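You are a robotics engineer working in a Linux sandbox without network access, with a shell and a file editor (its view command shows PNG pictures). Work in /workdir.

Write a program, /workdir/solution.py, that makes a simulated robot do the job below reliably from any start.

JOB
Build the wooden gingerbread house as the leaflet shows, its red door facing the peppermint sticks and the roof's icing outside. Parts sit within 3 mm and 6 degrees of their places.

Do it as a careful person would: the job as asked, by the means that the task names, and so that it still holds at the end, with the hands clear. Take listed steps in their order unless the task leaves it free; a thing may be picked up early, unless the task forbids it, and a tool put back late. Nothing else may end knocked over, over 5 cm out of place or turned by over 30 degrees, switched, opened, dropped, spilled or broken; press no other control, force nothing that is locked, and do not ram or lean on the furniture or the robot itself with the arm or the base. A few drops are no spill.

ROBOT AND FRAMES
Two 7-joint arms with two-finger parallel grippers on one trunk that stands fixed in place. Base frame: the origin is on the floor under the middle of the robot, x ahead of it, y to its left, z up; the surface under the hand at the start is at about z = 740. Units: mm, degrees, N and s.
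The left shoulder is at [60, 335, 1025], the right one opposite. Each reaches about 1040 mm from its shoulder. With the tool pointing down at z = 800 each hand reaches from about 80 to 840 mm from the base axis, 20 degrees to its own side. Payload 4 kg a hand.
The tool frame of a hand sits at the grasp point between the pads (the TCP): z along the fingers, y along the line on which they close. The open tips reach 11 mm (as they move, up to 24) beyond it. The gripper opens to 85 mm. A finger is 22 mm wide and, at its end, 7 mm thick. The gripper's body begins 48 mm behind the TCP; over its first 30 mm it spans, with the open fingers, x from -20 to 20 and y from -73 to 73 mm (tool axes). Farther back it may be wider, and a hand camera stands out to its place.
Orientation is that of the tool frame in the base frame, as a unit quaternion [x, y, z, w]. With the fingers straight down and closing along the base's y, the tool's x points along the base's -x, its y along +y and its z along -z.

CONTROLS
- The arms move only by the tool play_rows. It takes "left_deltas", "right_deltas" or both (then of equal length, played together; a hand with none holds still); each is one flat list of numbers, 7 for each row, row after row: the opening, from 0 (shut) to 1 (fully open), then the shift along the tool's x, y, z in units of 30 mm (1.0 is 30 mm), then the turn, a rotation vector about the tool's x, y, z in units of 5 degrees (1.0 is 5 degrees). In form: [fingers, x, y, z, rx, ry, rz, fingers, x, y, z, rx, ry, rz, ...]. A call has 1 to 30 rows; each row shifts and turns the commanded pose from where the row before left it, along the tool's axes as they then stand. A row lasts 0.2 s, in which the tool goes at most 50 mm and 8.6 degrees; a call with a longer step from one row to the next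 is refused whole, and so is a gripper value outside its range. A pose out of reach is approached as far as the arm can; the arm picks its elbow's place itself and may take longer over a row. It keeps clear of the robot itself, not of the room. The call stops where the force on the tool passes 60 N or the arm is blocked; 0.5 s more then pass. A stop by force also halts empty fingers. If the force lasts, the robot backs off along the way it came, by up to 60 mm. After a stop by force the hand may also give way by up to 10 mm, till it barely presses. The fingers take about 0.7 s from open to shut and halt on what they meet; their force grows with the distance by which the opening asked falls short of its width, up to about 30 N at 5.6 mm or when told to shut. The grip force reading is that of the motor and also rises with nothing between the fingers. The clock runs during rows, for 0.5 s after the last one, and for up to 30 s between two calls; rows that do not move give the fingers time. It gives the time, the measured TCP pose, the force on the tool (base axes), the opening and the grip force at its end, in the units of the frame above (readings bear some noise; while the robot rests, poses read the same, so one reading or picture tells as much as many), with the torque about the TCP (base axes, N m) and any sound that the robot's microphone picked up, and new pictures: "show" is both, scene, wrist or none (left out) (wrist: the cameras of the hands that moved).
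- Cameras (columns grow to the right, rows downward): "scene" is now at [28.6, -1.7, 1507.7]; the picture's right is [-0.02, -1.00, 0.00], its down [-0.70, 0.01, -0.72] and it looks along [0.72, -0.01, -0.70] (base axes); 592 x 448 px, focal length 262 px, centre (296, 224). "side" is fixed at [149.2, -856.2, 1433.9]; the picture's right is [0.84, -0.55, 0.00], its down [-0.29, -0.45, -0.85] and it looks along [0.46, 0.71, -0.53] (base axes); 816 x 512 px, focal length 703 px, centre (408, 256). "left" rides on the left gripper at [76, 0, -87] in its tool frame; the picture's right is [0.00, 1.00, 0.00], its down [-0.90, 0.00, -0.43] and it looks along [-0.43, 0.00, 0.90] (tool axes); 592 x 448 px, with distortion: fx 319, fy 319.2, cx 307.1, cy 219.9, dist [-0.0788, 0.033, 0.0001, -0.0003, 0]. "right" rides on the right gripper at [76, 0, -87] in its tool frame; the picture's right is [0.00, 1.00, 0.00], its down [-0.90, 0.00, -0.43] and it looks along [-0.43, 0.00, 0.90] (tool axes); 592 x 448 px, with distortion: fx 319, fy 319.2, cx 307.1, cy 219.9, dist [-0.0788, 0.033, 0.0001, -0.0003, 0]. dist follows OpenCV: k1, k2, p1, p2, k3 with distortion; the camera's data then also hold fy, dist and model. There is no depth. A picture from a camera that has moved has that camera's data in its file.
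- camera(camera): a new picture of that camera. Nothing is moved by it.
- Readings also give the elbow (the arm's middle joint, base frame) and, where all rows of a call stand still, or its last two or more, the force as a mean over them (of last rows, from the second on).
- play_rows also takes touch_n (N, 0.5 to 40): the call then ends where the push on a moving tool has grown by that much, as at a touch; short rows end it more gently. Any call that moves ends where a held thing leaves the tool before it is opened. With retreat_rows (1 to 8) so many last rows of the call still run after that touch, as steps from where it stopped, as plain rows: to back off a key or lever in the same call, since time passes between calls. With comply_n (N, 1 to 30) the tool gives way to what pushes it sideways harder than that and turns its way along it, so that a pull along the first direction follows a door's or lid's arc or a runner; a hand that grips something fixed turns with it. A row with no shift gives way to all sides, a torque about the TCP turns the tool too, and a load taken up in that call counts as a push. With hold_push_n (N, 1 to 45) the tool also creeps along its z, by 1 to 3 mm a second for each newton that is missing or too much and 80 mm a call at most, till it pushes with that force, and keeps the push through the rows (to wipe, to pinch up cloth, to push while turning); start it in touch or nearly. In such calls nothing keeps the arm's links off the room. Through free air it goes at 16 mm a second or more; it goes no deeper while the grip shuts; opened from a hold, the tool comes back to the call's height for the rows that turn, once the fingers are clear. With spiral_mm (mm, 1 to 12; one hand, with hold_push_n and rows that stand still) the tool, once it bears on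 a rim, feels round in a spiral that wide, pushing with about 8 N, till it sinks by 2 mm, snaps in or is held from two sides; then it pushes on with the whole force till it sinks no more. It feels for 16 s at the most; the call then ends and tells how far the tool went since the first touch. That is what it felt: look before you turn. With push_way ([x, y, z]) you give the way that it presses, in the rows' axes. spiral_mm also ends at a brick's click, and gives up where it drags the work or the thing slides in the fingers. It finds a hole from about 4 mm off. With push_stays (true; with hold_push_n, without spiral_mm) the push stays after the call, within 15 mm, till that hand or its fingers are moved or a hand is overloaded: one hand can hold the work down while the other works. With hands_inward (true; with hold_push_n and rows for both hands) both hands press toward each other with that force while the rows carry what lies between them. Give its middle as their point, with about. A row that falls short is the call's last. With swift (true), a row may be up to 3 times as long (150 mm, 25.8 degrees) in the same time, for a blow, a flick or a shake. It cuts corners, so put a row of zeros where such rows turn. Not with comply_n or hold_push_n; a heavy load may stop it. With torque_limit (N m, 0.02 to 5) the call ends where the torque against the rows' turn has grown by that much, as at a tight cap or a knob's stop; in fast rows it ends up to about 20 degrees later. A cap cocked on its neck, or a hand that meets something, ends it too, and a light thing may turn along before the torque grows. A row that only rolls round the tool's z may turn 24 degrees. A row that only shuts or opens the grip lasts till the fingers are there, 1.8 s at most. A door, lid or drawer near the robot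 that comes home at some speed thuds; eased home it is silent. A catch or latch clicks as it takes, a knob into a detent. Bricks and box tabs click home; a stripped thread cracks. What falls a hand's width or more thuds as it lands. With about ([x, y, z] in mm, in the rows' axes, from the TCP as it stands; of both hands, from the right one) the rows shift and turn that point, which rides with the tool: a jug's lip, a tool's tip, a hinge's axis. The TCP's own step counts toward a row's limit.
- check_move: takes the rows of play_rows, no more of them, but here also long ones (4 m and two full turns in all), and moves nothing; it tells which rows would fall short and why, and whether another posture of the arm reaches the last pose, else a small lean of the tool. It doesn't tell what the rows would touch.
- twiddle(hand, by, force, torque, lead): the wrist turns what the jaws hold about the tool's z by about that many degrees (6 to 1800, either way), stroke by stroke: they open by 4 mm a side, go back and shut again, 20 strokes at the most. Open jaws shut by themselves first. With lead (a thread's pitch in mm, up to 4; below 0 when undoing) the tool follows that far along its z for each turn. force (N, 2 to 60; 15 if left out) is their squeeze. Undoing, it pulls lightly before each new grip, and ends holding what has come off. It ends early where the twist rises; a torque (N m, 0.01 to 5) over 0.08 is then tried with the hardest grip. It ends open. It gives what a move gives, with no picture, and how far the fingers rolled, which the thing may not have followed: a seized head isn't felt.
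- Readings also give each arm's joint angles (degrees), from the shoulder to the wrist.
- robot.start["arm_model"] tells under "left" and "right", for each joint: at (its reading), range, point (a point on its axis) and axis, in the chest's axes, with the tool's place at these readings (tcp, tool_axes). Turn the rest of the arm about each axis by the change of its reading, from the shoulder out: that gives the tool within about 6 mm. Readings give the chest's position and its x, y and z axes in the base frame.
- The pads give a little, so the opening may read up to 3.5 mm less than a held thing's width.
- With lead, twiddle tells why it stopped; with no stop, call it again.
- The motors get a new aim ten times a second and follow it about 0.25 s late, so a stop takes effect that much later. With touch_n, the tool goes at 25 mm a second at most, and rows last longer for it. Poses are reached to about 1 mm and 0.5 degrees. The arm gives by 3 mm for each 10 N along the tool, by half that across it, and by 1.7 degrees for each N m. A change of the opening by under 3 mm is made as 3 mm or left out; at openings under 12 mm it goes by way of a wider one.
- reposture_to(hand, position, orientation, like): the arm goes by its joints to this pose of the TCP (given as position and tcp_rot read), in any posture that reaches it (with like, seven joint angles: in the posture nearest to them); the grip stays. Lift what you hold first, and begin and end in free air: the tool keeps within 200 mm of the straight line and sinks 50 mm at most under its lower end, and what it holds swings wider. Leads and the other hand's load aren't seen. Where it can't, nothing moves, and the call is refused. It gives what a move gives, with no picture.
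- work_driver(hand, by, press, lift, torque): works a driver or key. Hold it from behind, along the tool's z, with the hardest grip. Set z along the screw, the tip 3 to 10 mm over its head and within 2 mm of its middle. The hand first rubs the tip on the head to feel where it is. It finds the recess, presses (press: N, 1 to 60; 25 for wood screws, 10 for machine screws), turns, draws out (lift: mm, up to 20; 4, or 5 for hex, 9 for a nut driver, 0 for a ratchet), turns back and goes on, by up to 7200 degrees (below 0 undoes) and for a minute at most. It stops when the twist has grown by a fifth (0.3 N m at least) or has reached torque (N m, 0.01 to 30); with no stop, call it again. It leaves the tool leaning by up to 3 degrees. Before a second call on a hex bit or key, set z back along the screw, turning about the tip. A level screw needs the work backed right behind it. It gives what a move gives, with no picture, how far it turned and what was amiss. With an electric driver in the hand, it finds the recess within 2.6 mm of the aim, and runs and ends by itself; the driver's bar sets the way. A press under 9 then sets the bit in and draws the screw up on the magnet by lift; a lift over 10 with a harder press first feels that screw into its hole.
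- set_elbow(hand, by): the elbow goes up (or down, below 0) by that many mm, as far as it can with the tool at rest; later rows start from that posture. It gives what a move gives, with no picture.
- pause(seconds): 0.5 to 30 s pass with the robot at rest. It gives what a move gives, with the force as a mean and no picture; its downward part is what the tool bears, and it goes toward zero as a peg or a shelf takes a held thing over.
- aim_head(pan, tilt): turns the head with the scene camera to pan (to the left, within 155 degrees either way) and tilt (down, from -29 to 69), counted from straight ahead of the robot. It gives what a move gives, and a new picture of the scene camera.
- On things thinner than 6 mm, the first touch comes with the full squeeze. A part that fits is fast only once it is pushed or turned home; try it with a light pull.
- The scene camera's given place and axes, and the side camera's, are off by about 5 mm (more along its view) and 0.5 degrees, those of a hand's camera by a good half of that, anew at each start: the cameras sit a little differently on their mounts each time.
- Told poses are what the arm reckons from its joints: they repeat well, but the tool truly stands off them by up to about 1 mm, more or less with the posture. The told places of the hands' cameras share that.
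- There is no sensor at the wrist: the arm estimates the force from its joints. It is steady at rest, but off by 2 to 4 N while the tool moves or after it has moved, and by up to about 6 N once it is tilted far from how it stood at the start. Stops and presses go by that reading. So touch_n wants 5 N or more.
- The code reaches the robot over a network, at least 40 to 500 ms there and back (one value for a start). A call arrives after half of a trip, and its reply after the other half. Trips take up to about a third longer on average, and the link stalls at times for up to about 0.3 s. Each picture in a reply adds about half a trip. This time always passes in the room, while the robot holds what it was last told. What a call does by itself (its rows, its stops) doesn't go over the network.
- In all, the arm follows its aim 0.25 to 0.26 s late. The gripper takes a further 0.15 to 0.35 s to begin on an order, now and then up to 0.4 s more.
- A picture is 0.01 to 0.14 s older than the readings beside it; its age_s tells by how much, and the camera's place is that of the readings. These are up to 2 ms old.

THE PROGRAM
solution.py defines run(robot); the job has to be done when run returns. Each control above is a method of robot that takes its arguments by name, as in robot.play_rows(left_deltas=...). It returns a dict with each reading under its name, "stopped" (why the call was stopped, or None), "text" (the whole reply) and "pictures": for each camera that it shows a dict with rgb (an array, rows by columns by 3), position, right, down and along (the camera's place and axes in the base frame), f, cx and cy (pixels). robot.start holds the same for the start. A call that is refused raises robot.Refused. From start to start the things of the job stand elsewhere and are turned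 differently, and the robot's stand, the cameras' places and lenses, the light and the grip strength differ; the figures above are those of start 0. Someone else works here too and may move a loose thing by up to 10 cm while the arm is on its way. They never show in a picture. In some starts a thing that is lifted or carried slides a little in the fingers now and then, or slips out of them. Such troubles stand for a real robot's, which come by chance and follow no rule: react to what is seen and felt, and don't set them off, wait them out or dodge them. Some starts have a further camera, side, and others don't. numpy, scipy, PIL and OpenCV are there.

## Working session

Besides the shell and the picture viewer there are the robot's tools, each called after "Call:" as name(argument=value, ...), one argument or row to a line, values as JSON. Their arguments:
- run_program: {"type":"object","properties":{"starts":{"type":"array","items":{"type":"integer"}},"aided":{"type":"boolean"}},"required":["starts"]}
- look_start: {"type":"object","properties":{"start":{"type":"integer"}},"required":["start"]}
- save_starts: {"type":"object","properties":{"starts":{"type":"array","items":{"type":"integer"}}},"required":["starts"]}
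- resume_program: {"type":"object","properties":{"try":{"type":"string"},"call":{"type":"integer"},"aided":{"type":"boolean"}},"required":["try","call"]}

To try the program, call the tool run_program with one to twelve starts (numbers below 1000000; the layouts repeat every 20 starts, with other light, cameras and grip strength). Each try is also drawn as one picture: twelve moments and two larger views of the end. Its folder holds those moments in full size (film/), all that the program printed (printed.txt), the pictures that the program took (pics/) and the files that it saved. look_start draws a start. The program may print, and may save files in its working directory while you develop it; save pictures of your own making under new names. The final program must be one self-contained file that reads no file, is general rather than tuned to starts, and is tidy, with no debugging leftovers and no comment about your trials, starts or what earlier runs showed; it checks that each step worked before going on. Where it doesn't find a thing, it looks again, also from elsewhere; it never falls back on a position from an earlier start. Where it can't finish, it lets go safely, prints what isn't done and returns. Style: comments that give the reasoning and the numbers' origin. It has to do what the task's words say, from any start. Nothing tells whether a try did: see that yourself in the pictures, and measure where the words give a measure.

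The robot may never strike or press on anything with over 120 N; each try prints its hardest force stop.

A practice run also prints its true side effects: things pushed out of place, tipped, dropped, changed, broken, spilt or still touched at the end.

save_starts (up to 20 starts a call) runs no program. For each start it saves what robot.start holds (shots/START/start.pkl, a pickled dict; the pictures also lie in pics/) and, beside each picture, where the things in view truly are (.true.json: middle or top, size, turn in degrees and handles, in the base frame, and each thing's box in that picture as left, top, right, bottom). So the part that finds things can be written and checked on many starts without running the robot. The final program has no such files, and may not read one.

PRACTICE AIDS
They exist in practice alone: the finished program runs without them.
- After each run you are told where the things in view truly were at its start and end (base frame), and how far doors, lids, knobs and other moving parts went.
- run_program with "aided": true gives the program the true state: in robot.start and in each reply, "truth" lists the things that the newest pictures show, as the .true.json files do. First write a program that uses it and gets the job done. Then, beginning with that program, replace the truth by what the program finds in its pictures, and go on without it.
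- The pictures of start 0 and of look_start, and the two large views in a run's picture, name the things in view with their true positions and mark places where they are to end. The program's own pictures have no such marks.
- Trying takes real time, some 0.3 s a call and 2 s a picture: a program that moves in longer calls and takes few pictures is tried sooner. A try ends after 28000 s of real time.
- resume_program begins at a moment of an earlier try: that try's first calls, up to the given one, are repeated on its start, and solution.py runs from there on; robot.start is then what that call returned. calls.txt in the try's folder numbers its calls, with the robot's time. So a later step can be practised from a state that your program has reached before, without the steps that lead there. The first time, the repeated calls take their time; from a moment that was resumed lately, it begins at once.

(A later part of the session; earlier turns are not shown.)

```bash
cd /workdir && cat src/f_job.py
```

```text
# ---------------------------------------------------------------- the bench

GOOD_MATCH = 0.6    # share of edges found: 0.7 to 0.95 where a body is, under 0.4 where it isn't
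ROOM = 18.0         # kept free around what is carried; it may have slid 12 mm down the fingers


def lifted(T, height):
    return shift(z=height) @ T


class Bench:
    """The two arms and the kit: getting about without touching anything, and keeping track of things."""

    def __init__(self, robot):
        self.robot = robot
        self.left, self.right = self.arms = [Arm(robot, name) for name in ('left', 'right')]
        self.kit = Kit(shift(500, 0, BASE_Z))
        self.random = np.random.default_rng(0)

    def other(self, arm):
        return self.right if arm is self.left else self.left

    def arm_for(self, point):
        """The arm on this point's side, once the other is out of its way."""
        arm = self.left if point[1] > self.kit.board.pose[1, 3] else self.right
        self.park(self.other(arm))
        return arm

    # ------------------------------------------------------------ getting about

    def gap(self, arm, tool, limit, opening, apart_from=()):
        """How near the hand would come to anything but its load, with the tool at this pose."""
        others = [b for b in (*self.kit.bodies, self.other(arm).hand) if b not in (arm.load, *apart_from)]
        return clearance(gripper(round(opening)), tool, others, limit)

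    def open_above(self, arm, tool, room, opening):
        """Whether the hand has this much room at this pose, and on its way down to it."""
        return all(self.gap(arm, lifted(tool, height), room, opening) >= room for height in (0, 25, 50, 90, 140))

    def relief(self):
        """A map of the heights that a hand has to stay above, in cells of 4 mm; gives its look-up and its top."""
        corner = self.kit.base.pose[:2, 3] - 800

        def cells(points):
            return tuple(np.clip((points[:, :2] - corner) / 4, 0, 399).astype(int).T)

        heights = np.full((400, 400), self.kit.base.pose[2, 3], np.float32)
        for part in self.kit.parts:
            if part.state not in ('held', 'lost'):
                points = apply(part.pose, np.vstack([part.shape.frame, part.shape.skin[0]]))
                np.maximum.at(heights, cells(points), points[:, 2])
        heights = cv2.dilate(heights, cv2.getStructuringElement(cv2.MORPH_ELLIPSE, (9, 9)))
        return lambda points: heights[cells(points)] + ROOM, heights.max() + ROOM

    def route(self, arm, goal):
        """Straight up, across, and straight down to the goal.

        An empty hand crosses above everything. A part is carried as low as there is room, in a bow
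        round what stands in the way, so that it has not far to fall if it slips.
        """
        relief, top = self.relief()
        outline = gripper(round(max(arm.opening, arm.width))).frame
        if arm.load:
            outline = np.vstack([outline, apply(arm.load.local, arm.load.shape.frame)])
        line = arm.between(arm.at, goal, 25, 8) if arm.load else arm.between(arm.at, goal)
        across = np.cross(UP, goal[:3, 3] - arm.at[:3, 3])
        routes = []
        for bow in (0, 0.15, -0.15, 0.3, -0.3) if arm.load else (0,):
            poses = [pose(across * bow * np.sin(np.pi * s)) @ T for s, T in zip(np.linspace(0, 1, len(line)), line)]
            needs = vec(*(T[2, 3] + ((relief(p) if arm.load else top) - p[:, 2]).max()
                          for T in poses for p in [apply(T, outline)]))
            needs = np.max([needs, np.r_[arm.at[2, 3], needs[:-1]], np.r_[needs[1:], goal[2, 3]]], axis=0)
            heights = np.minimum(np.maximum.accumulate(needs), np.maximum.accumulate(needs[::-1])[::-1])
            # It stays over the board, well away from the table's edge and the leaflet.
            astray = max(abs(apply(inverse(self.kit.board.pose), T[:3, 3])[0]) for T in poses) - 125
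            routes.append((heights.mean() + 30 * abs(bow) + 3 * max(astray, 0),
                           [lifted(T, height - T[2, 3]) for T, height in zip(poses, heights)] + [goal]))
        return min(routes, key=lambda route: route[0])[1]

    def try_travel(self, arm, goal, stay_high=False, then=()):
        """Goes to the goal, or to above it, if the arm can get there and on through the poses `then`."""
        waypoints = self.route(arm, goal)
        other = self.other(arm)
        obstacles = [body for body in (other.hand, other.load, self.kit.backdrop) if body]
        hand = gripper(round(max(arm.opening, arm.width)))
        if any(clearance(hand, T, obstacles, 12) < 12 for T in arm.rows(waypoints, 50, 20)[1][1:]):
            return False
        if not arm.can_follow(waypoints, then):
            return False
        # A part that slips from a slow hand doesn't roll far.
        arm.move(*waypoints[:-1] if stay_high else waypoints, step=22 if arm.load else 40)
        return True

    def travel(self, arm, goal, stay_high=False):
        if not self.try_travel(arm, goal, stay_high):
            arm.is_wound_up = True
            raise Trouble('the %s hand cannot get there' % arm.name)

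    def park(self, arm):
        """Beside the base, higher than any part, where neither the other arm nor the head's view is hindered.

        Over many moves the joints drift from their easy posture; here they are brought back to it.
        """
        rest = self.kit.board.pose @ hand_pose((20, arm.side * 310, 260), arm.side * 90)
        if apart(arm.at, rest)[0] > 10 and not self.try_travel(arm, rest):
            arm.move(lifted(arm.at, max(0, rest[2, 3] + 40 - arm.at[2, 3])))
            arm.is_wound_up = True
        if arm.is_wound_up:
            arm.reposture(rest)

    # ------------------------------------------------------------ looking

    def look(self, arm):
        view = arm.look()
        view.hands = [Body('hand', each.hand.shape, each.at) for each in self.arms]
        return view

    def look_from(self, arm, yaw, target, distances, part=None):
        """A view of the target from one side, as close and as low as there is room; None if there is none."""
        arm.opening = 85
        obstacles = [b for b in (*self.kit.bodies, self.other(arm).hand) if b is not part]
        for distance, lean in itertools.product(distances, (20, 0)):
            tool = hand_pose((0, 0, 0), yaw) @ turn(y=-lean)
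            tool = pose(target - apply(tool @ Arm.CAMERA, (0, 0, distance))) @ tool
            sight = np.linspace(apply(tool, Arm.CAMERA[:3, 3]), target, 100)[:-8]
            if part and any(b.shape.gap(apply(inverse(b.pose), sight), 1) < 0 for b in obstacles):
                continue
            if self.open_above(arm, tool, 25, 85) and self.try_travel(arm, tool):
                return self.look(arm)
        return None

    def look_round(self, arm, target, distances, part=None, count=3):
        """Views of the target from `count` sides, if there are so many; with a part, from sides that don't hide it."""
        yaws = [arm.side * yaw for yaw in (0, 90, 180, 270)]
        if arm.side * arm.yaw_and_lean(arm.at)[0] > 135:
            yaws[:3] = yaws[2::-1]
        views = (self.look_from(arm, yaw, target, distances, part) for yaw in yaws)
        views = list(itertools.islice(filter(None, views), count))
        if not views:
            arm.is_wound_up = True
            raise Trouble('the %s hand finds nowhere to look from' % arm.name)
        return views

    # ------------------------------------------------------------ finding the kit

    def find_kit(self, picture):
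        """Finds the base in a picture from the head, and a block on each side of it."""
        view, base = View(picture), Body('snow base', self.kit.base.shape, shift(500, 0, BASE_Z))
        sweep(view, base, [], 300, range(-40, 41, 20), 20)
        if sweep(view, base, [], 24, range(-15, 16, 3), 4) < 0.75:
            raise Trouble('the snow base is not to be seen')
        self.kit = Kit(base.pose)

    def calibrate(self, arm, agreed=None):
        """Shows the empty base to the hand's camera from four sides, one of them aslant."""
        base, sightings = self.kit.base, []
        arm.opening = 50
        for yaw, lean, height in ((90, -30, 80), (180, 0, 100), (90, 0, 100), (0, 0, 100)):
            self.travel(arm, base.pose @ hand_pose((0, 0, height), arm.side * yaw, (arm.side * lean, 0)) @ shift(20))
            view = self.look(arm)
            sweep(view, base, [], 24, range(-4, 5, 2), 4)
            level = base.pose
            fit = Fit(base, [view], self.kit.bodies, (5, 5, 5, 0.5, 0.5, 2), reaches=(12, 6, 3))
            if fit.match < GOOD_MATCH:
                base.put(level, None)
                raise Trouble('the snow base is not where it was seen')
            sightings.append((view, base.pose, fit.information))
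            snow = np.median(view.sample(view.project(apply(base.pose, np.insert(circle(0, 0, 65), 2, 0, 1))), view.raw), 0)
            base.put(pose(base.pose[:3, 3], level[:3, :3]), None)
        if calibrate(arm, base, sightings) > 6:
            raise Trouble('the snow base was moved while the %s camera was looking at it' % arm.name)
        arm.white = 200 * snow / snow.mean()
        # The two arms' told poses differ by a few mm; the second is made to agree with the first.
        if agreed is not None and apart(agreed, base.pose)[0] < 6:
            arm.world = agreed @ inverse(base.pose)
            base.put(agreed, None)

    def follow(self, holder, view):
        """Corrects the pose of the base or a block, which stay level, from a hand's view; gives how far it was off."""
        before, parts = holder.pose, self.kit.on(holder)
        for span, riders in ((0, parts), (0, []), (24, parts), (120, parts), (120, [])):
            if span > 24:
                sweep(view, holder, parts, span, range(-30, 31, 10), 12)
            if span:
                sweep(view, holder, parts, 24, range(-8, 9, 2), 4)
            fit = Fit(holder, [view], self.kit.bodies, (4, 4, 2, 0.01, 0.01, 2), riders=riders, reaches=(12, 6, 3))
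            if fit.match > GOOD_MATCH and fit.count > 60:
                return apart(before, holder.pose)[0]
            holder.put(before, None)
        raise Trouble('the %s is not where it was' % holder.name)

    def go_over(self, arm, holder, goal):
        """Travels to above goal() and looks, till the holder has stayed where it was expected."""
        for _ in range(4):
            self.travel(arm, goal(), stay_high=True)
            view = self.look(arm)
            try:
                if self.follow(holder, view) < 10:
                    return view
            except Trouble:     # from higher up, all the ground over which it can have moved is in view
                arm.move(lifted(arm.at, max(0, holder.pose[2, 3] + 320 - arm.at[2, 3])))
                self.follow(holder, self.look(arm))
        raise Trouble('the %s keeps moving' % holder.name)

    # ------------------------------------------------------------ finding parts

    def pinpoint(self, part, views):
        """Corrects the pose of a part that is roughly known; gives whether the views show it."""
        before = part.pose
        fit = best_fit(part, views, self.kit.bodies, [before])
        if fit.match < 0.7 or part.state == 'loose':
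            part.put(before, part.parent)
            fit = locate(part, views, self.kit.bodies, part.middle + np.mgrid[-40:41:4, -40:41:4, -40:41:4].reshape(3, -1).T)
        if fit.match > 0.5 and fit.count > 30:
            return True
        part.put(before, part.parent)
        return False

    def look_closely(self, arm, part):
        """Takes close views of a part that is loose, or may be, and pinpoints it."""
        part.put(part.pose, None)
        part.state = 'loose'
        part.is_pinpointed = self.pinpoint(part, self.look_round(arm, part.middle, (180, 230, 290, 350), part))
        if not part.is_pinpointed:
            part.state = 'lost'
        return part.is_pinpointed

    def find(self, part):
        """Searches for a part: round where it was last, then over the whole board and the table about it."""
        board = self.kit.board.pose
        last = np.r_[part.middle[:2], board[2, 3]]
        spots = [apply(board, (x, y, 0)) for x in (-40, 140) for y in (-480, -240, 0, 240, 480)]
        for spot in [last, *sorted(spots, key=lambda spot: np.linalg.norm(spot - last))]:
            arm = self.arm_for(spot)
            try:
                views = self.look_round(arm, spot, (340, 400))
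            except Trouble:
                continue
            # The fall may have shifted the holder on which it landed.
            with contextlib.suppress(Trouble):
                self.follow(min(self.kit.holders, key=lambda holder: np.linalg.norm(holder.middle - spot)), views[0])
            cells = spot + np.mgrid[-200:201:5, -200:201:5, -12:150:5].reshape(3, -1).T
            for _ in range(3):
                fit = locate(part, views, self.kit.bodies, cells)
                seen = part.middle
                resting = -13 < clearance(part.shape, part.pose, self.kit.bodies, 12) < 12
                if fit.match > 0.4 and fit.count > 30 and resting and self.look_closely(self.arm_for(seen), part):
                    return
                cells = cells[np.linalg.norm(cells - seen, axis=1) > part.shape.radius]
        raise Failure('the %s is nowhere on the table' % part.name)

    def seems_home(self, part, views):
        """Whether these views show a waiting or placed part in its hole, or too little of it to tell otherwise."""
        home = part.pose
        fit = Fit(part, views, self.kit.bodies, (1.5, 1.5, 1.5, 2, 2, 2), home @ pose(part.shape.middle))
        mm, degrees = part.off(home)
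        part.put(home, part.parent)
        return fit.match > 0.55 and mm < 2.2 and degrees < 4 or fit.count < 15

    def verify(self, arm, part, views):
        """Makes sure that a part is in its hole, by a close look if these views leave a doubt; else it is loose or lost."""
        if self.seems_home(part, views):
            return True
        holder, local, state, home = part.parent, part.local, part.state, part.pose
        try:
            seen = self.look_closely(arm, part)
        except Trouble:
            part.parent, part.local, part.state = holder, local, state
            raise
        mm, degrees = part.off(home)
        if seen and (mm < 2.6 and degrees < 5.2 or state == 'waiting' and mm < 7 and degrees < 8):
            part.parent, part.local, part.state = holder, local, state
        return part.state == state
```

```bash
cd /workdir && cat src/g_job.py
```

```text
# ---------------------------------------------------------------- the job

class Job(Bench):
    """Building the house, and putting right what goes wrong on the way."""

    # ------------------------------------------------------------ picking

    def take(self, arm, part, grasp):
        """Comes along the tool's axis to the grasp and shuts the fingers on the part; backs off if that fails."""
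        goal = part.pose @ grasp.pose
        arm.move(goal @ shift(z=-45))
        touched = arm.move(goal @ shift(z=-10), step=5, touch=10) or arm.move(goal, step=4, touch=10)
        short = pose_step(inverse(arm.at) @ goal)
        if not touched or short[2] < 1.5:
            arm.grip(0)
            if -3.5 < arm.width - grasp.width < 3:
                # The pads centre the part and square it up; along them it stays as it was.
                part.parent, part.local, part.state = arm.hand, step_pose(short * (1, 0, 1, 0, 1, 0)) @ inverse(grasp.pose), 'held'
                arm.load, arm.grasp = part, grasp
                return
            arm.grip(grasp.opening)
        arm.move(goal @ shift(z=-50), step=10)
        raise Trouble('the fingers did not get hold of the %s' % part.name)

    def pick(self, part):
        """Draws a part out of its block."""
        arm = self.arm_for(part.middle)
        if arm.is_wound_up:
            self.park(arm)
        grasp = placing_grasps(part, arm.side)[0]
        arm.opening = grasp.opening
        view = self.go_over(arm, part.block, lambda: part.pose @ grasp.pose @ shift(z=-50))
        if not self.seems_home(part, [view]):
            if not self.verify(arm, part, [view]):
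                return
            arm.opening = grasp.opening
            self.go_over(arm, part.block, lambda: part.pose @ grasp.pose @ shift(z=-50))
        self.take(arm, part, grasp)
        arm.move(lifted(arm.at, TAB + 8), step=7)

    def loose_grasps(self, arm, part):
        """The grasps that fit a loose part as it lies, the most promising first."""
        lying = part.pose

        def room(tool, opening, limit):
            return self.gap(arm, lying @ tool, limit, opening, [part])

        def deepened(tool, width):
            for depth in (12, 8, 5, 3.5, 2.5, 1.5):
                if room(tool @ shift(z=depth), width, 1) > 0.3 and (area := hold(part, tool @ shift(z=depth), width)) > 20:
                    return tool @ shift(z=depth), area
            return tool, 0

        def lean(tool):
            return np.degrees(np.arccos(np.clip(-lying[2, :3] @ tool[:3, 2], -1, 1)))

        options = [(2.5 - 0.1 * abs(arm.side * arm.yaw_and_lean(lying @ grasp.pose)[0] - 90) / 90, grasp)
                   for grasp in placing_grasps(part, arm.side) if lean(grasp.pose) < 55 and room(grasp.pose, grasp.width, 2) > 1]
        for tool, width in shallow_grasps(part):
            if lean(tool) < 62 and room(tool, width, 1) > 0.3:
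                tool, area = deepened(tool, width)
                lever = np.linalg.norm(apply(tool, (0, 0, finger_tip(width))) - part.shape.middle)
                options += [(min(area, 120) / 120 + min(85 - width, 10) / 10 - lever / 200, Grasp(tool @ turn(z=roll), min(85, width + 18), width))
                            for roll in (0, 180) if area]
        rated = []
        for merit, grasp in sorted(options, key=lambda option: lean(option[1].pose) / 70 - option[0]):
            # The fingers come as wide as there is room for; their tips may all but graze the ground.
            for opening in (grasp.opening, min(grasp.opening, grasp.width + 11), min(grasp.opening, grasp.width + 6)):
                spare = min(room(grasp.pose @ shift(z=-back), opening, 5) for back in (3, 12, 25, 50))
                if spare > 1.5 and clearance(gripper(round(opening)), lying @ grasp.pose, [part], 1) > 0.5:
                    break
            else:
                continue
            grasp = grasp._replace(opening=opening)
            snag = min(clearance(part.shape, pose(share * way_out(part, grasp)) @ lying,
                                 [body for body in self.kit.bodies if body is not part], 0) for share in (0.4, 0.7, 1))
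            if snag > -5 and self.open_above(arm, lying @ grasp.pose @ shift(z=-50), 6, opening):
                direct = grasp.for_placing or bool(takeovers(part, grasp, -arm.side))
                yaw = arm.side * arm.yaw_and_lean(lying @ grasp.pose)[0]
                rated.append((merit - lean(grasp.pose) / 70 + spare / 8 + min(opening - grasp.width, 14) / 20 + snag / 5
                              + 0.7 * direct - abs(yaw - 90) / 600 + self.random.normal(0, 0.1 * part.troubles), grasp))
                if len(rated) > 60:
                    break
        return [grasp for _, grasp in sorted(rated, key=lambda entry: -entry[0])]

    def fetch(self, part):
        """Picks up a loose part, by whatever grasp fits it as it lies."""
        arm = self.arm_for(part.middle)
        part.is_pinpointed = False
        for grasp in self.loose_grasps(arm, part)[:12]:
            arm.opening = grasp.opening
            if self.try_travel(arm, part.pose @ grasp.pose @ shift(z=-50), then=[part.pose @ grasp.pose]):
                break
        else:
            return self.drag(arm, part)
        # From here the camera's errors weigh least; but a single view says little about depth.
        before, view = part.pose, self.look(arm)
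        fit = Fit(part, [view], self.kit.bodies, (1.2, 1.2, 0.4, 0.3, 0.3, 0.6), pose(part.middle))
        if fit.count < 25 or fit.match < GOOD_MATCH:
            part.put(before, None)
            if fit.count >= 25 and fit.match < 0.3:
                raise Trouble('the %s no longer lies where it did' % part.name)
        self.take(arm, part, grasp)
        arm.move(pose(way_out(part, grasp)) @ arm.at, step=7)

    def poke(self, arm, part, point, normal, way):
        """Brings the shut fingertips against a part at this point of a face, then moves them by `way`."""
        arm.opening = 0
        corners = [(x, y, finger_tip(0)) for x in (-11, 11) for y in (-6.5, 6.5)]
        for lean, toward, yaw in itertools.product((0, 25, 45), range(0, 360, 45), (90, 0, 180)):
            tool = hand_pose((0, 0, 0), arm.side * yaw, apply(turn(z=toward), (lean, 0, 0))[:2])
            tips = apply(tool, corners)
            tool = pose(point - tips[tips @ normal < (tips @ normal).min() + 1].mean(0)) @ tool
            start = pose(10 * normal) @ tool
            if (clearance(gripper(0), start, [part], 8) > 7.5 and self.open_above(arm, start @ shift(z=-50), 6, 0)
                    and all(self.gap(arm, T, 3, 0, [part]) > 2.5 for T in (start @ shift(z=-25), start, tool, pose(way) @ tool))
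                    and self.try_travel(arm, start @ shift(z=-50), then=[start])):
                arm.move(start, step=10)
                # A face that looks upward is pressed, so that friction takes the part along.
                arm.move(pose(-4 * normal * (normal[2] > 0.5)) @ tool, step=2, touch=5)
                arm.move(pose(way) @ arm.at, step=2, touch=12)
                arm.move(pose(12 * normal) @ arm.at, pose(12 * normal) @ arm.at @ shift(z=-50), step=10)
                return True
        return False

    def drag(self, arm, part):
        """No grasp fits the part where it lies, so it is drawn 30 mm toward more room."""
        others = [body for body in self.kit.bodies if body is not part]
        standing = [body for body in others if isinstance(body, Part)]

        def merit(way):
            free = min(clearance(part.shape, pose(share * way + 3 * UP) @ part.pose, others, 1) for share in (0.3, 0.6, 1))
            off_board = max(0, abs(apply(inverse(self.kit.board.pose), part.middle + way)[0]) - 110)
            return free + (clearance(part.shape, pose(way) @ part.pose, standing, 40) - off_board) / 15 + self.random.normal(0, 0.7)

        way = max((apply(turn(z=angle), (30, 0, 0)) for angle in range(0, 360, 30)), key=merit)
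        points, normals = apply(part.pose, part.shape.skin[0]), part.shape.skin[1] @ part.pose[:3, :3].T
        upward = np.flatnonzero(normals[:, 2] > 0.6)[:15]
        for k in sorted(upward, key=lambda k: np.linalg.norm(points[k] - part.middle - way / 3)):
            if self.poke(arm, part, points[k], normals[k], way):
                part.put(pose(way / 2) @ part.pose, None)
                raise Trouble('the %s had to be drawn clear' % part.name)
        raise Trouble('no finger gets at the %s' % part.name)

    # ------------------------------------------------------------ from hand to hand

    def meetings(self, giver, grasp):
        """Poses of the held part at which the other hand can take it: the hands lean alike, each to its own side."""
        part = giver.load
        first, second = inverse(part.local), grasp.pose
        inward = unit(first[:3, 2] - second[:3, 2])
        down = first[:3, 2] + second[:3, 2] - 0.05 * first[:3, 0]
        down = unit(down - inward * (down @ inward))
        level = pose(rotation=[giver.side * np.cross(inward, down), -giver.side * inward, -down]) @ pose(-part.shape.middle)
        others = [body for body in self.kit.bodies if body is not part]

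        def free(T):
            return (clearance(part.shape, T, others, 25) >= 25 and clearance(giver.hand.shape, T @ first, others, 25) >= 25
                    and all(clearance(gripper(round(grasp.opening)), T @ second @ shift(z=-back), others, 25) >= 25 for back in (0, 90)))

        # The part is held as low as may be, and over the board, in case it falls.
        for swing in ((0, 0, 0), (0, -20, 0), (0, 0, 25), (0, 0, -25), (20, 0, 0), (-20, 0, 0)):
            spots = (self.kit.board.pose @ shift(x, y, z) @ turn(*swing) @ level
                     for z in range(70, 330, 20) for y in (0, giver.side * 130, -giver.side * 130) for x in (-60, 30))
            yield from itertools.islice(filter(free, spots), 1)

    def hand_over(self, giver):
        """Passes the part to the other hand, which takes it for placing or else so that it can pass it back for that."""
        part, taker = giver.load, self.other(giver)
        self.park(taker)
        held = giver.grasp._replace(pose=inverse(part.local))
        for grasp in takeovers(part, held, taker.side)[:3] or stopgaps(part, held, giver.side):
            taker.opening = grasp.opening
            if any(taker.can_follow(taker.between(taker.at, T @ grasp.pose @ shift(z=-90)), [T @ grasp.pose])
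                   and self.try_travel(giver, T @ inverse(part.local))
                   and self.try_travel(taker, part.pose @ grasp.pose @ shift(z=-90)) for T in self.meetings(giver, grasp)):
                break
        else:
            raise Trouble('the hands cannot meet to pass the %s' % part.name)
        try:
            views = [self.look(giver), self.look(taker)]
            if not self.pinpoint(part, views):
                raise Trouble('the %s is not seen in the fingers' % part.name)
            if room_between(held._replace(pose=inverse(part.local)), grasp) < 1.5:
                raise Trouble('the %s has turned in the fingers' % part.name)
            taker.move(part.pose @ grasp.pose @ shift(z=-45))
            views.append(self.look(taker))
            Fit(part, views, self.kit.bodies, (1, 1, 1, 1, 1, 1), part.pose @ pose(part.shape.middle))
            # The giver's views tell how the part is turned; where it is for the taker, the taker's own tell better.
            Fit(part, views[1:], self.kit.bodies, (1, 1, 0.5, 0.1, 0.1, 0.1), part.pose @ grasp.pose @ shift(z=15))
            self.take(taker, part, grasp)
        except Trouble:
            taker.move(taker.at @ shift(z=-60))
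            raise
        giver.load = None
        giver.grip(held.opening)
        giver.move(giver.at @ shift(z=-25), step=6)
        giver.move(giver.at @ shift(z=-50))
        self.measure_hold(taker, [self.look(giver), self.look(taker)])
        self.park(giver)

    def measure_hold(self, arm, views):
        """How the part sits in the fingers. It lies flat between the pads, so the views only have to tell the rest."""
        part, before = arm.load, arm.load.pose
        round_part = 1.5 if part.is_round else 0.2
        fit = Fit(part, views, self.kit.bodies, (0.6, 0.1, 1, round_part / 3, 1.5, round_part), arm.at @ shift(z=15))
        if fit.match < 0.5:
            part.put(before, arm.hand)

    # ------------------------------------------------------------ placing

    def look_at_load(self, arm):
        """Looks at the base and at how the part sits in the fingers; gives how far it has slid down.

        From the hand's camera a slide looks much like a shift sideways, and a turn of a degree
        is within the view's error; so the part counts as unmoved unless a move fits clearly better.
        """
        part, view = arm.load, self.look(arm)
        held, trials = part.pose, []
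        upright = pose(apply(arm.at, (0, 0, 12)), hand_pose((0, 0, 0), arm.yaw_and_lean(arm.at)[0])[:3, :3])
        for slide, swing, penalty in ((0, 0.25, 0), (0, 1.5, 0.08), (4, 1, 0.08), (8, 1, 0.08), (12, 1, 0.08)):
            part.put(lifted(held, -slide), arm.hand)
            fit = Fit(part, [view], self.kit.bodies, (0.3, 0.3, 2, 0.3, swing, 0.3), upright)
            trials.append((fit.match - penalty * (abs(fit.step[4]) < 1.6 or slide > 0), part.pose))
        match, seen = max(trials, key=lambda trial: trial[0])
        seen = seen if match > 0.55 else held
        part.put(seen, arm.hand)
        if self.follow(self.kit.base, view) > 8:
            raise Trouble('the snow base has been moved')
        return held[2, 3] - seen[2, 3]

    def choose_place(self, arm, part):
        """Of the part's like poses on the base, the one that leaves the opened hand most room."""
        def cost(place):
            tool = self.kit.base.pose @ place @ inverse(part.local)
            yaw = arm.side * arm.yaw_and_lean(tool)[0]
            return abs(yaw - 80) / 100 + (yaw < -25) * 20 - self.gap(arm, tool, 8, arm.grasp.opening, [self.kit.base])
        return min((part.place @ turn(z=yaw) for yaw in part.turns), key=cost)

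    def let_go(self, arm, place, opening):
        part, arm.load = arm.load, None
        part.parent, part.local, part.state = self.kit.base, place, 'placed'
        arm.grip(opening)

    def insert(self, arm, part):
        """Sets a part's tab, peg or tenon into its hole."""
        base, place = self.kit.base, self.choose_place(arm, part)
        depth = 27 if part.kind == 'chimney' else TAB

        def tool(height, aside=(0, 0), yaw=0.0):
            return base.pose @ shift(*aside, height) @ place @ turn(z=yaw) @ inverse(part.local)

        # A wall has only 1 mm to spare on each side between the gables, so it comes down askew;
        # the ornaments come down a little away from the roof's overhang and the gables' hooks.
        askew = 30 * arm.side * (part.kind == 'wall')
        away = 12 * unit(place[:2, 3] - (HOUSE_X, 0)) * (part.kind in ('stick', 'tree', 'gumdrop'))
        self.go_over(arm, base, lambda: tool(depth + ROOM, away, askew))
        arm.move(tool(arm.at[2, 3] - tool(0)[2, 3], away, askew), tool(depth + ROOM, away, askew), step=20)
        arm.move(tool(depth + ROOM), swing=5)
        slid = self.look_at_load(arm)

        def feel(aside):
            """Lowers the part till it touches; gives how far above home it is if it never slid."""
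            start = min(arm.at[2, 3] - tool(0)[2, 3], depth + 10)
            if not arm.move(tool(start + 1, aside), tool(depth + 4, aside), step=4, touch=8):
                arm.move(tool(depth + 2, aside), tool(-4 - max(slid, 0), aside), step=3, touch=8)
            return arm.at[2, 3] - tool(0)[2, 3] + slid

        # Chamfers lead it in from 1.2 mm off, so the tries lie 1.8 mm apart. If it has slid down the
        # fingers, home feels like the rim; then the touches on the true rim tell the two apart.
        tries = [(0, 0), (0, 0), *circle(0, 0, 1.8, 6), *circle(0, 0, 3.4, 10), (0, 0)]
        touches = []
        while tries:
            aside = tries.pop(0)
            height = feel(aside)
            touches.append((height, aside))
            rim = max(touch[0] for touch in touches)
            if height < max(3.5, rim - 7.5):
                break
            deepest, there = min(touches, key=lambda touch: touch[0])
            if len(touches) == 1 and height < depth - 3:
                tries.insert(0, 4 * unit(place[:2, 0] * np.sign(place[:2, 0] @ (away + 0.1))))
            elif deepest < rim - 7.5 and len(touches) < 30:
                tries.insert(0, there)
            arm.move(lifted(arm.at, depth + 4), step=7)
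        else:
            # Its hold was misjudged; passing it from hand to hand measures that anew.
            arm.grasp = arm.grasp._replace(for_placing=False)
            arm.move(tool(depth + ROOM), tool(depth + ROOM, away, askew), step=7, swing=5)
            raise Trouble('the %s does not go into its hole' % part.name)
        self.let_go(arm, place, arm.grasp.opening)
        arm.move(arm.at @ shift(z=-50), step=15)

    def lay_roof(self, arm, part):
        """Stands a panel in the hooks and lowers it on one finger, since the other would be trapped under it."""
        base, side = self.kit.base, np.sign(part.place[1, 3])

        def tool(height):
            # 1 mm up the slope, from where it slides into the hooks by itself.
            return base.pose @ roof_place(side, 75) @ shift(0.6, 0, height + 0.8) @ inverse(part.local)

        self.go_over(arm, base, lambda: tool(30))
        arm.move(tool(30), step=20)
        slid = self.look_at_load(arm)
        if not arm.move(tool(20), tool(10), step=4, touch=6):
            arm.move(tool(6), tool(-6 - max(slid, 0)), step=2, touch=5)
        # The hooks' tips are 6 mm above their corners.
        if arm.at[2, 3] - tool(0)[2, 3] > 4:
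            arm.grasp = arm.grasp._replace(for_placing=part.troubles % 3 < 2)
            arm.move(tool(30), step=7)
            raise Trouble('the %s does not go down into the hooks' % part.name)
        standing = base.pose @ roof_place(side, 75)
        grip = inverse(standing) @ arm.at
        self.let_go(arm, part.place, 24)
        # The upper edge rests on the inner pad, ever nearer its tip. The second panel falls the last
        # 7 degrees, as the finger would otherwise press on the first.
        arc = [(68, 21), (60, 13), (53, 9), (47, 6), (42, 6), (40, 6)]
        if sum(other.kind == 'roof' for other in self.kit.on(base)) > 1:
            arc = arc[:4]
        waypoints = []
        for slope, overlap in arc:
            edge = apply(inverse(roof_place(side, 75)) @ roof_place(side, slope), (PLATE / 2, 0, ROOF_LENGTH - TAB))
            waypoints.append(standing @ pose((edge[0] - 12, grip[1, 3], edge[2] + finger_tip(24) - overlap), grip[:3, :3]))
        arm.move(*waypoints, step=4)
        arm.move(arm.at @ shift(z=-11), step=3)
        arm.move(lifted(arm.at, 50), step=15)

    def straighten(self, part):
        """A gable has 6 degrees of play in its slot and stays leaning once it is past 4; a finger pushes it back."""
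        home, part.is_pinpointed = self.kit.base.pose @ part.place, False
        normal = home[:3, 0] * np.sign(home[:3, 0] @ part.pose[:3, 2])
        arm = self.arm_for(part.middle + (0, 50 * (-1) ** part.troubles, 0))
        for y, z in ((0, 100), (48 * arm.side, 45), (0, 60)):
            upright = apply(home, (0, y, z)) + normal * PLATE / 2
            leaning = normal * (normal @ (apply(part.pose, (0, y, z)) - apply(home, (0, y, z))) + 1)
            if self.poke(arm, part, upright + leaning, normal, -leaning):
                part.parent, part.local, part.state = self.kit.base, part.place, 'placed'
                return self.verify(arm, part, [self.look(arm)])
        raise Trouble('no finger gets at the leaning %s' % part.name)

    # ------------------------------------------------------------ the whole

    def prepare(self, attempt):
        """Finds the kit and calibrates the hands' cameras on it; later attempts look with the head turned."""
        pan = (0, 20, -20)[attempt % 3]
        self.find_kit((self.robot.aim_head(pan=pan, tilt=52) if attempt else self.robot.start)['pictures']['scene'])
        for arm in self.arms:
            self.park(arm)
        self.calibrate(self.right)
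        self.park(self.right)
        self.calibrate(self.left, self.kit.base.pose)

    def inspect(self):
        """Looks the house over from three sides; what isn't in its place afterwards counts as loose or lost."""
        base = self.kit.base
        arm = self.left if self.left.at[1, 3] - base.middle[1] < base.middle[1] - self.right.at[1, 3] else self.right
        self.park(self.other(arm))
        views = self.look_round(arm, apply(base.pose, (0, 0, 40)), (260, 320, 380))
        self.follow(base, views[0])
        return all(self.verify(arm, part, views) for part in self.kit.on(base))

    def advance(self, part):
        """Takes the part one step toward its place."""
        if part.state == 'waiting':
            self.pick(part)
        elif part.state == 'lost':
            self.find(part)
        elif part.state == 'loose':
            mm, degrees = part.off(self.kit.base.pose @ part.place)
            if not part.is_pinpointed:
                self.look_closely(self.arm_for(part.middle), part)
            elif part.kind == 'gable' and mm < 8 and degrees < 8:
                self.straighten(part)
            else:
                self.fetch(part)
        else:
            arm = self.left if self.left.load is part else self.right
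            if not arm.grasp.for_placing:
                return self.hand_over(arm)
            self.park(self.other(arm))
            (self.lay_roof if part.kind == 'roof' else self.insert)(arm, part)
            if not self.verify(arm, part, [self.look(arm)]):
                raise Trouble('the %s does not sit in its place' % part.name)

    def build(self):
        """Works through the leaflet's steps. All is inspected before the roof goes on, before the chimney, and at the end."""
        for attempt in range(6):
            try:
                self.prepare(attempt)
                break
            except (Trouble, self.robot.Refused) as trouble:
                print('%s; looking again' % trouble)
        else:
            raise Failure('the kit was not found')
        inspected = None
        for _ in range(150):
            to_do = [part for part in self.kit.parts if part.state != 'placed']
            part = next((arm.load for arm in self.arms if arm.load), to_do[0] if to_do else None)
            due = part is None or part.state == 'waiting' and part.name in ('right roof panel', 'chimney')
            try:
                if due and inspected != len(to_do):
                    inspected = len(to_do) if self.inspect() else None
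                elif part:
                    self.advance(part)
                else:
                    return
            except (Trouble, self.robot.Refused) as trouble:
                print('%s; trying again' % trouble)
                part = part or self.kit.parts[-1]
                part.troubles += 1
                if part.troubles > 12:
                    raise Failure('the %s gave trouble too often' % part.name) from trouble
        raise Failure('the parts do not stay in their places')

    def set_down(self, arm):
        """Lowers what the hand holds onto its block and lets go there."""
        part = arm.load
        way = apply(part.block.pose, part.seat[:3, 3]) - part.middle
        self.try_travel(arm, pose(way) @ arm.at, stay_high=True)
        lowest = apply(part.pose, part.shape.corners)[:, 2].min()
        arm.move(lifted(arm.at, self.kit.table.pose[2, 3] - lowest), step=5, touch=6)
        arm.load, part.state = None, 'loose'
        part.put(part.pose, None)
        arm.grip(arm.grasp.opening)
        arm.move(arm.at @ shift(z=-50), step=15)

    def clear_hands(self):
        for arm in sorted(self.arms, key=lambda arm: bool(arm.load)):
            with contextlib.suppress(Trouble, self.robot.Refused):
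                if arm.load:
                    self.set_down(arm)
                self.park(arm)


def run(robot):
    job = Job(robot)
    try:
        job.build()
        print('The house is built.')
    except Failure as failure:
        print('Not finished: %s. Not in place: %s.' % (failure, ', '.join(p.name for p in job.kit.parts if p.state != 'placed') or 'unsure'))
    job.clear_hands()
```

```bash
cd /workdir && for f in dev/rec.py dev/dbg.py dev/drop.py dev/r2.py dev/t18.py dev/t16.py dev/smp.py dev/lg.sh dev/tr.py dev/pv.py dev/lib.py; do echo "### $f"; cat $f; done
```

```text
### dev/rec.py
import pickle, time
np.set_printoptions(suppress=True, precision=2, linewidth=200)
class Rec:
    """dev only: records every call so a run can be replayed offline"""
    def __init__(s, robot):
        s._r = robot; s.Refused = robot.Refused; s.start = robot.start
        s._f = open('rec.pkl', 'wb'); s._dump(('start', {}, s._pack(robot.start)))
    def _dump(s, x): pickle.dump(x, s._f); s._f.flush()
    def _pack(s, r):
        r = dict(r)
        if r.get('pictures'):
            r['pictures'] = {k: {**p, 'rgb': cv2.imencode('.png', np.asarray(p['rgb']))[1]} for k, p in r['pictures'].items()}
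        return r
    def __getattr__(s, name):
        f = getattr(s._r, name)
        def call(**kw):
            try: r = f(**kw)
            except s.Refused as e:
                s._dump((name, kw, ('refused', str(e)))); raise
            s._dump((name, kw, s._pack(r))); return r
        return call
### dev/dbg.py

# ======== dev only: logging
import sys, traceback
LOG = open('log.txt', 'w')
CTX = dict(truth=None, t=0, n=0)
def log(*a):
    print('[%d %.0f]' % (CTX['n'], CTX['t']), *a, file=LOG); LOG.flush()
_dump = Rec._dump
def _dump2(s, x):
    _dump(s, x); n, kw, r = x
    if n != 'start': CTX['n'] += 1
    if isinstance(r, dict):
        CTX['t'] = r.get('time_s', CTX['t'])
        if r.get('truth') and r.get('pictures'): CTX['truth'] = r['truth']
        if r.get('stopped') and "row's line" not in r['stopped']: log('STOPPED', r['stopped'])
        snd = [l for l in r.get('text', '').split('\n') if 'sound' in l or 'heard' in l]
        if snd: log('SOUND', snd)
        if n == 'check_move' and 'would fall short' in r['text']: log('CHECK', r['text'][:300].replace('\n', ' | '))
Rec._dump = _dump2
def truth_of(b):
    key = {'wall': 'side wall', 'roof': 'roof', 'stick': 'stick', 'tree': 'tree'}.get(getattr(b, 'kind', ''), 'slotted' if 'block' in b.name else b.name)
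    c = [t for t in CTX['truth'] or [] if key in t['name']]
    if not c: return ''
    t = min(c, key=lambda t: np.linalg.norm(t['centre'] - b.middle))
    return 'truth-model %s yaw %s tilt %s' % (t['centre'] - b.middle, t['yaw'], t['tilt'])
_fit = Fit.__init__
QUIET = [0]
def _fit2(s, body, *a, **k):
    _fit(s, body, *a, **k)
    if not QUIET[0]: log('   fit', body.name, 'match %.2f n %d' % (s.match, s.count), s.step, truth_of(body))
Fit.__init__ = _fit2
_move = Arm.move
def _move2(s, *w, **k):
    r = _move(s, *w, **k)
    log('   move', s.name, k.get('touch') or '', 'TOUCH' if r else '', 'at', s.at[:3, 3], 'err', s.at[:3, 3] - w[-1][:3, 3], '%.2f' % apart(s.at, w[-1])[1], 'w', s.width, 'q', s.joints.round().astype(int))
    return r
Arm.move = _move2
def _wrap(name):
    f = getattr(Job, name)
    def g(s, *a, **k):
        log(name, *[x.name for x in a if hasattr(x, 'name')])
        return f(s, *a, **k)
    setattr(Job, name, g)
for _n in ('calibrate', 'pick', 'insert', 'lay_roof', 'unwind', 'look_at_load'): _wrap(_n)
_cal = calibrate
def calibrate(arm, base, s):
    r = _cal(arm, base, s); log('MOUNT', arm.name, pose_step(arm.mount), 'base', pose_step(base.pose), 'worst %.1f' % r, arm.white); return r
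### dev/drop.py

# ======== dev only: practice drops
RNG = np.random.default_rng(int(time.time() * 1e6) % 2 ** 32)
DROP = set()
_travel = Job.travel
def _travel2(s, arm, goal, stay_high=False):
    if arm.load and arm.load.name in DROP:
        DROP.discard(arm.load.name)
        w = s.route(arm, goal)[:-1]
        k = int(RNG.integers(1, len(w)))
        rows, _ = arm.rows(w[:k + 1], 40, 8)
        for r in rows[-3:]: r[0] = (arm.grasp.width + 8) / 85
        part = arm.load; arm.load = None
        arm.read(s.robot.play_rows(**arm.deltas(rows[:30])))
        arm.grip(arm.grasp.width + 12)
        part.put(part.pose, None); part.state = 'lost'
        log('PRACTICE DROP', part.name, k, len(w), part.middle - s.kit.base.pose[:3, 3])
        raise Trouble('practice drop')
    return _travel(s, arm, goal, stay_high)
Job.travel = _travel2
### dev/r2.py

def run(robot):
    job = Job(Rec(robot))
    job.prepare()
    P = job.kit.parts
    mode = int(RNG.integers(0, 5))
    idx = {0: [0, 2, 4, 6, 7, 11], 1: [1, 3, 5, 6, 9, 12], 2: [2, 4, 8, 10, 13], 3: [3, 5, 7, 9, 11], 4: [6, 8, 10, 12, 13]}[mode]
    DROP.update(P[i].name for i in idx)
    print('mode', mode)
    samples = []
    for i, part in enumerate(P):
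        if i not in idx and (i > 6 or (i > 3 and any(p.state == 'lost' and p.kind in ('gable', 'roof') for p in P))): continue
        arm = job.arms['left' if part.block is job.kit.blocks['left'] else 'right']
        try:
            job.install(part)
        except Trouble as e:
            log('TROUBLE', part.name, e)
            if part.state != 'lost': print('TROUBLE', part.name, e); break
            p = part.middle; views = []
            arm.opening = 85
            arm.move(lifted(arm.at, max(10, 960 - arm.at[2, 3])))
            for yaw in (0, 90, 180):
                try:
                    job.travel(arm, hand_pose((p[0], p[1], 975), arm.side * yaw)); arm.look()
                    views.append((CTX['n'], arm.name, arm.mount, arm.white, arm.world, {a.name: (a.at, a.width) for a in job.arms.values()}, CTX['truth']))
                except Trouble as e: log(e)
            log('LOOK', truth_of(part))
            samples.append((part.name, views, [(b.name, b.pose, getattr(b, 'state', None)) for b in (job.kit.board, *job.kit.holders, *P)]))
            pickle.dump(samples, open('samples.pkl', 'wb'))
    for arm in job.arms.values():
        if not arm.load: job.park(arm)
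    print('time', CTX['t'])
### dev/t18.py
exec(open('/workdir/dev/lib.py').read()); exec(open('/workdir/dev/smp.py').read())
import sys
found=pickle.load(open('/workdir/dev/found.pkl','rb')); ims=[]
class R: start=pickle.load(open('shots/0/start.pkl','rb'))
for k,s in enumerate(samples()):
    if sys.argv[1:] and str(k) not in sys.argv[1:]: continue
    p=s['part']; kit=s['kit']
    if (s['run'],p.name) not in found or k==26: continue
    p.put(found[s['run'],p.name],None); p.state='loose'
    job=Job(R()); job.kit=kit
    for a in job.arms: a.hand.local=kit.board.pose @ hand_pose((20, a.side * 310, 260), a.side * 90)
    arm=job.left if p.middle[1]>kit.board.pose[1,3] else job.right
    t=time.time(); G=job.loose_grasps(arm,p); t=time.time()-t
    out='%d %s %.1fs n=%d'%(k,p.name,t,len(G))
    if G:
        g=G[0]; T=p.pose@g.pose; y,l=arm.yaw_and_lean(T)
        out+=' w %.0f/%.0f tip %s yaw %.0f lean %.0f area %d'%(g.width,g.opening,apply(g.pose,(0,0,finger_tip(g.width))).round(),y,np.linalg.norm(l),hold(p,g.pose,g.width))
        if g.for_placing: out+=' PLACING'
        else:
            arm.hand.local=T; arm.hand.shape=gripper(round(g.width)); p.put(p.pose,arm.hand); p.state='held'; arm.load=p; arm.grasp=g
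            t=time.time(); H=takeovers(p,g,-arm.side); out+=' direct %d'%len(H)
            if not H: H=stopgaps(p,g,arm.side); out+=' stopgaps %d'%len(H)
            if H:
                M=next(job.meetings(arm,H[0])); out+=' room %.0f meet %s'%(room_between(g,H[0]),(apply(M,p.shape.middle)-kit.base.pose[:3,3]).round())
                for a,gg in ((arm,g),(job.other(arm),H[0])):
                    y,l=a.yaw_and_lean(M@gg.pose); out+=' %s %.0f%s'%(a.name[0],y,l.round())
            out+=' %.1fs'%(time.time()-t)
    print(out)
### dev/t16.py
exec(open('/workdir/dev/lib.py').read()); exec(open('/workdir/dev/smp.py').read())
import sys
ims=[]; found={}
sel=[int(a) for a in sys.argv[1:]]
for k,s in enumerate(samples()):
    p=s['part']; kit=s['kit']
    for q in kit.parts:
        if (s['run'],q.name) in found: q.put(found[s['run'],q.name],None); q.state='loose'
    if sel and k not in sel: continue
    key={'wall': 'side wall', 'roof': 'roof', 'stick': 'stick', 'tree': 'tree'}.get(p.kind,p.name)
    c=[t for t in s['truth'] if key in t['name'] and all(np.linalg.norm(t['centre']-q.middle)>8 for q in kit.parts if q.state!='lost' and q.kind==p.kind)]
    t=min(c,key=lambda t:np.linalg.norm(t['centre']-p.middle))
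    t0=time.time()
    cells=np.mgrid[-200:200:5,-200:200:5,-35:130:5].reshape(3,-1).T+np.r_[p.middle[:2],kit.base.pose[2,3]]
    f=locate(p,s['views'],kit.bodies+[kit.backdrop],cells); T=p.pose
    if f.match>0.45: found[s['run'],p.name]=T
    print(k,p.name,'%.1fs'%(time.time()-t0),'%.2f'%f.match,'n',f.count,'err',(t['centre']-p.middle).round(),'tilt %d/%d'%(np.degrees(np.arccos(T[2,2])),t['tilt']))
if not sel: pickle.dump(found,open('/workdir/dev/found.pkl','wb'))
### dev/smp.py
# loads the practice-drop samples: list of dict(run,name,kit,part,views,hands,truth)
def samples(runs=None):
    for run in runs or sorted(os.path.basename(os.path.dirname(f)) for f in glob.glob('/workdir/runs/*/samples.pkl')):
        cache=f'/tmp/smp_{run}.pkl'
        if not os.path.exists(cache):
            R=records(run); S=pickle.load(open(f'/workdir/runs/{run}/samples.pkl','rb'))
            pickle.dump([(n,[(R[v[0]][2]['pictures'][v[1]],)+v[1:] for v in vs],b) for n,vs,b in S],open(cache,'wb'))
        for name,vs,bodies in pickle.load(open(cache,'rb')):
            B={n:(T,s) for n,T,s in bodies}
            kit=Kit(B['snow base'][0])
            for b in (kit.board,*kit.holders): b.put(B[b.name][0],None)
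            for p in kit.parts:
                T,s=B[p.name]; p.state=s
                p.put(T,kit.base if s=='placed' else p.block if s=='waiting' else None)
            part=[p for p in kit.parts if p.name==name][0]
            views=[View(v[0],v[2],v[3],v[4]) for v in vs]
            hands=[[Body('hand',gripper(int(min(85,round(w)))),T) for T,w in v[5].values()] for v in vs]
            for v,h in zip(views,hands): v.hands=h
            yield dict(run=run,name=name,kit=kit,part=part,views=views,hands=hands,truth=[t for v in vs for t in v[6] or []],arm=vs[0][1] if vs else None)
import os
### dev/lg.sh
#!/bin/bash
# lg.sh run [from-call] [to-call]
awk -v a=${2:-0} -v b=${3:-99999} '{n=substr($1,2)+0; if(n>=a&&n<=b)print}' /workdir/runs/$1/log.txt | sed 's/truth-model/tm/; s/  */ /g; s/\[ /[/g; s/ \]/]/g; s/ q \[.*//; s/match //' | cut -c1-150
### dev/tr.py
# tr.py run name... : changes of the truth over the calls
exec(open('/workdir/dev/lib.py').read())
import sys
last={}
for i,(n,kw,r) in enumerate(records(sys.argv[1])):
    if isinstance(r,dict) and r.get('pictures'):
        for name in sys.argv[2:]:
            now=sorted((tuple(int(c) for c in t['centre']),int(t['yaw']),t['tilt']) for t in r.get('truth') or [] if name in t['name'])
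            new=[x for x in now if x not in last.get(name,[])]
            if new: print(i,name,*new)
            if now: last[name]=now if len(now)>=len(last.get(name,[])) else last[name]+now
### dev/pv.py
# pv.py run out call... : montage of the pictures of these calls
exec(open('/workdir/dev/lib.py').read())
import sys
R=records(sys.argv[1]); ims=[]
for c in sys.argv[3:]:
    for cam,p in R[int(c)][2]['pictures'].items(): ims.append(label(p['rgb'][:,:,::-1].copy(),f'{c} {cam}'))
mont(ims,3,sys.argv[2])
### dev/lib.py
import glob,pickle,json,time
for f in sorted(glob.glob('/workdir/src/[a-y]_*.py')): exec(compile(open(f).read(),f,'exec'),globals())
np.set_printoptions(suppress=True, precision=2, linewidth=200)
def loadpic(f):
    d=json.load(open(f.replace('.png','.json'))); d['rgb']=cv2.imread(f)[:,:,::-1].copy(); return d
def draw(view, edges=(), sc=2, gamma=0.8, crop=None):
    im=(255*(np.clip(view.raw[:,:,::-1],0,255)/255.)**gamma).astype(np.uint8)
    im=cv2.resize(im,None,fx=sc,fy=sc,interpolation=cv2.INTER_CUBIC)
    for e in edges:
        if e.view is not view: continue
        for p,f,m in zip(e.pixels,e.found,e.merit):
            ok=((m>0)&(abs(f)<1)).any()
            cv2.circle(im,tuple(np.round(((p+.5)*sc-.5)*16).astype(int)),16,(0,255,0) if ok else (255,0,255),-1,cv2.LINE_AA,4)
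    if crop: im=im[crop[1]*sc:crop[3]*sc,crop[0]*sc:crop[2]*sc]
    return im
def render(view, scene):
    u,v=np.meshgrid(np.arange(view.size[0]),np.arange(view.size[1]))
    d,o,p,c=cast(view,np.c_[u.ravel(),v.ravel()].astype(float),scene)
    return c.reshape(*u.shape,3)[:,:,::-1].astype(np.uint8), o.reshape(u.shape)
def mont(ims,cols,out):
    h=max(i.shape[0] for i in ims); w=max(i.shape[1] for i in ims)
    ims=[cv2.copyMakeBorder(i,0,h-i.shape[0],0,w-i.shape[1],0) for i in ims]
    while len(ims)%cols: ims.append(np.zeros_like(ims[0]))
    cv2.imwrite(out,np.vstack([np.hstack(ims[r:r+cols]) for r in range(0,len(ims),cols)]))
def label(im,t):
    im=np.ascontiguousarray(im); cv2.putText(im,str(t),(4,14),0,0.5,(0,255,255),1); return im
def rectify(view,T,ur,vr,res=8,grid=10,gamma=0.7):
    """plane x=0 of T, y to the right (flipped if seen from -x), z up"""
    us=np.arange(ur[0],ur[1],1/res);vs=np.arange(vr[1],vr[0],-1/res)
    U,V=np.meshgrid(us,vs)
    q=view.project(apply(T,np.stack([0*U,U,V],-1))).astype(np.float32)
    im=cv2.remap(view.raw[:,:,::-1],q,None,cv2.INTER_CUBIC)
    im=(255*(np.clip(im,0,255)/255.)**gamma).astype(np.uint8)
    if grid:
        ov=im.copy()
        for a in np.arange(np.ceil(ur[0]/grid)*grid,ur[1],grid):
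            x=int(round((a-ur[0])*res)); cv2.line(ov,(x,0),(x,im.shape[0]),(255,255,0),1)
            for o in (im,ov): cv2.putText(o,str(int(a)),(x+2,12),0,0.4,(0,255,255),1)
        for a in np.arange(np.ceil(vr[0]/grid)*grid,vr[1],grid):
            y=int(round((vr[1]-a)*res)); cv2.line(ov,(0,y),(im.shape[1],y),(255,255,0),1)
            for o in (im,ov): cv2.putText(o,str(int(a)),(2,y-2),0,0.4,(0,255,255),1)
        im=cv2.addWeighted(im,0.75,ov,0.25,0)
    return im
def records(run):
    out=[]
    with open(f'/workdir/runs/{run}/rec.pkl','rb') as f:
        while True:
            try: n,kw,r=pickle.load(f)
            except EOFError: break
            if isinstance(r,dict) and r.get('pictures'):
                for p in r['pictures'].values(): p['rgb']=cv2.imdecode(p['rgb'],-1)
            out.append((n,kw,r))
    return out
def pictures(run):
    """list of dict(cam,pic,tool{left,right},width{},truth)"""
    out=[];last=None
    for i,(n,kw,r) in enumerate(records(run)):
        if not isinstance(r,dict): continue
        if 'left_position' in r: last=r
        if n!='start':
            for cam,p in (r.get('pictures') or {}).items():
                out.append(dict(call=i,cam=cam,pic=p,truth=r.get('truth'),tool={a:pose(last[a+'_position'],Rotation.from_quat(last[a+'_tcp_rot']).as_matrix()) for a in ('left','right')},width={a:last[a+'_grip_width'] for a in ('left','right')}))
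    return out
```

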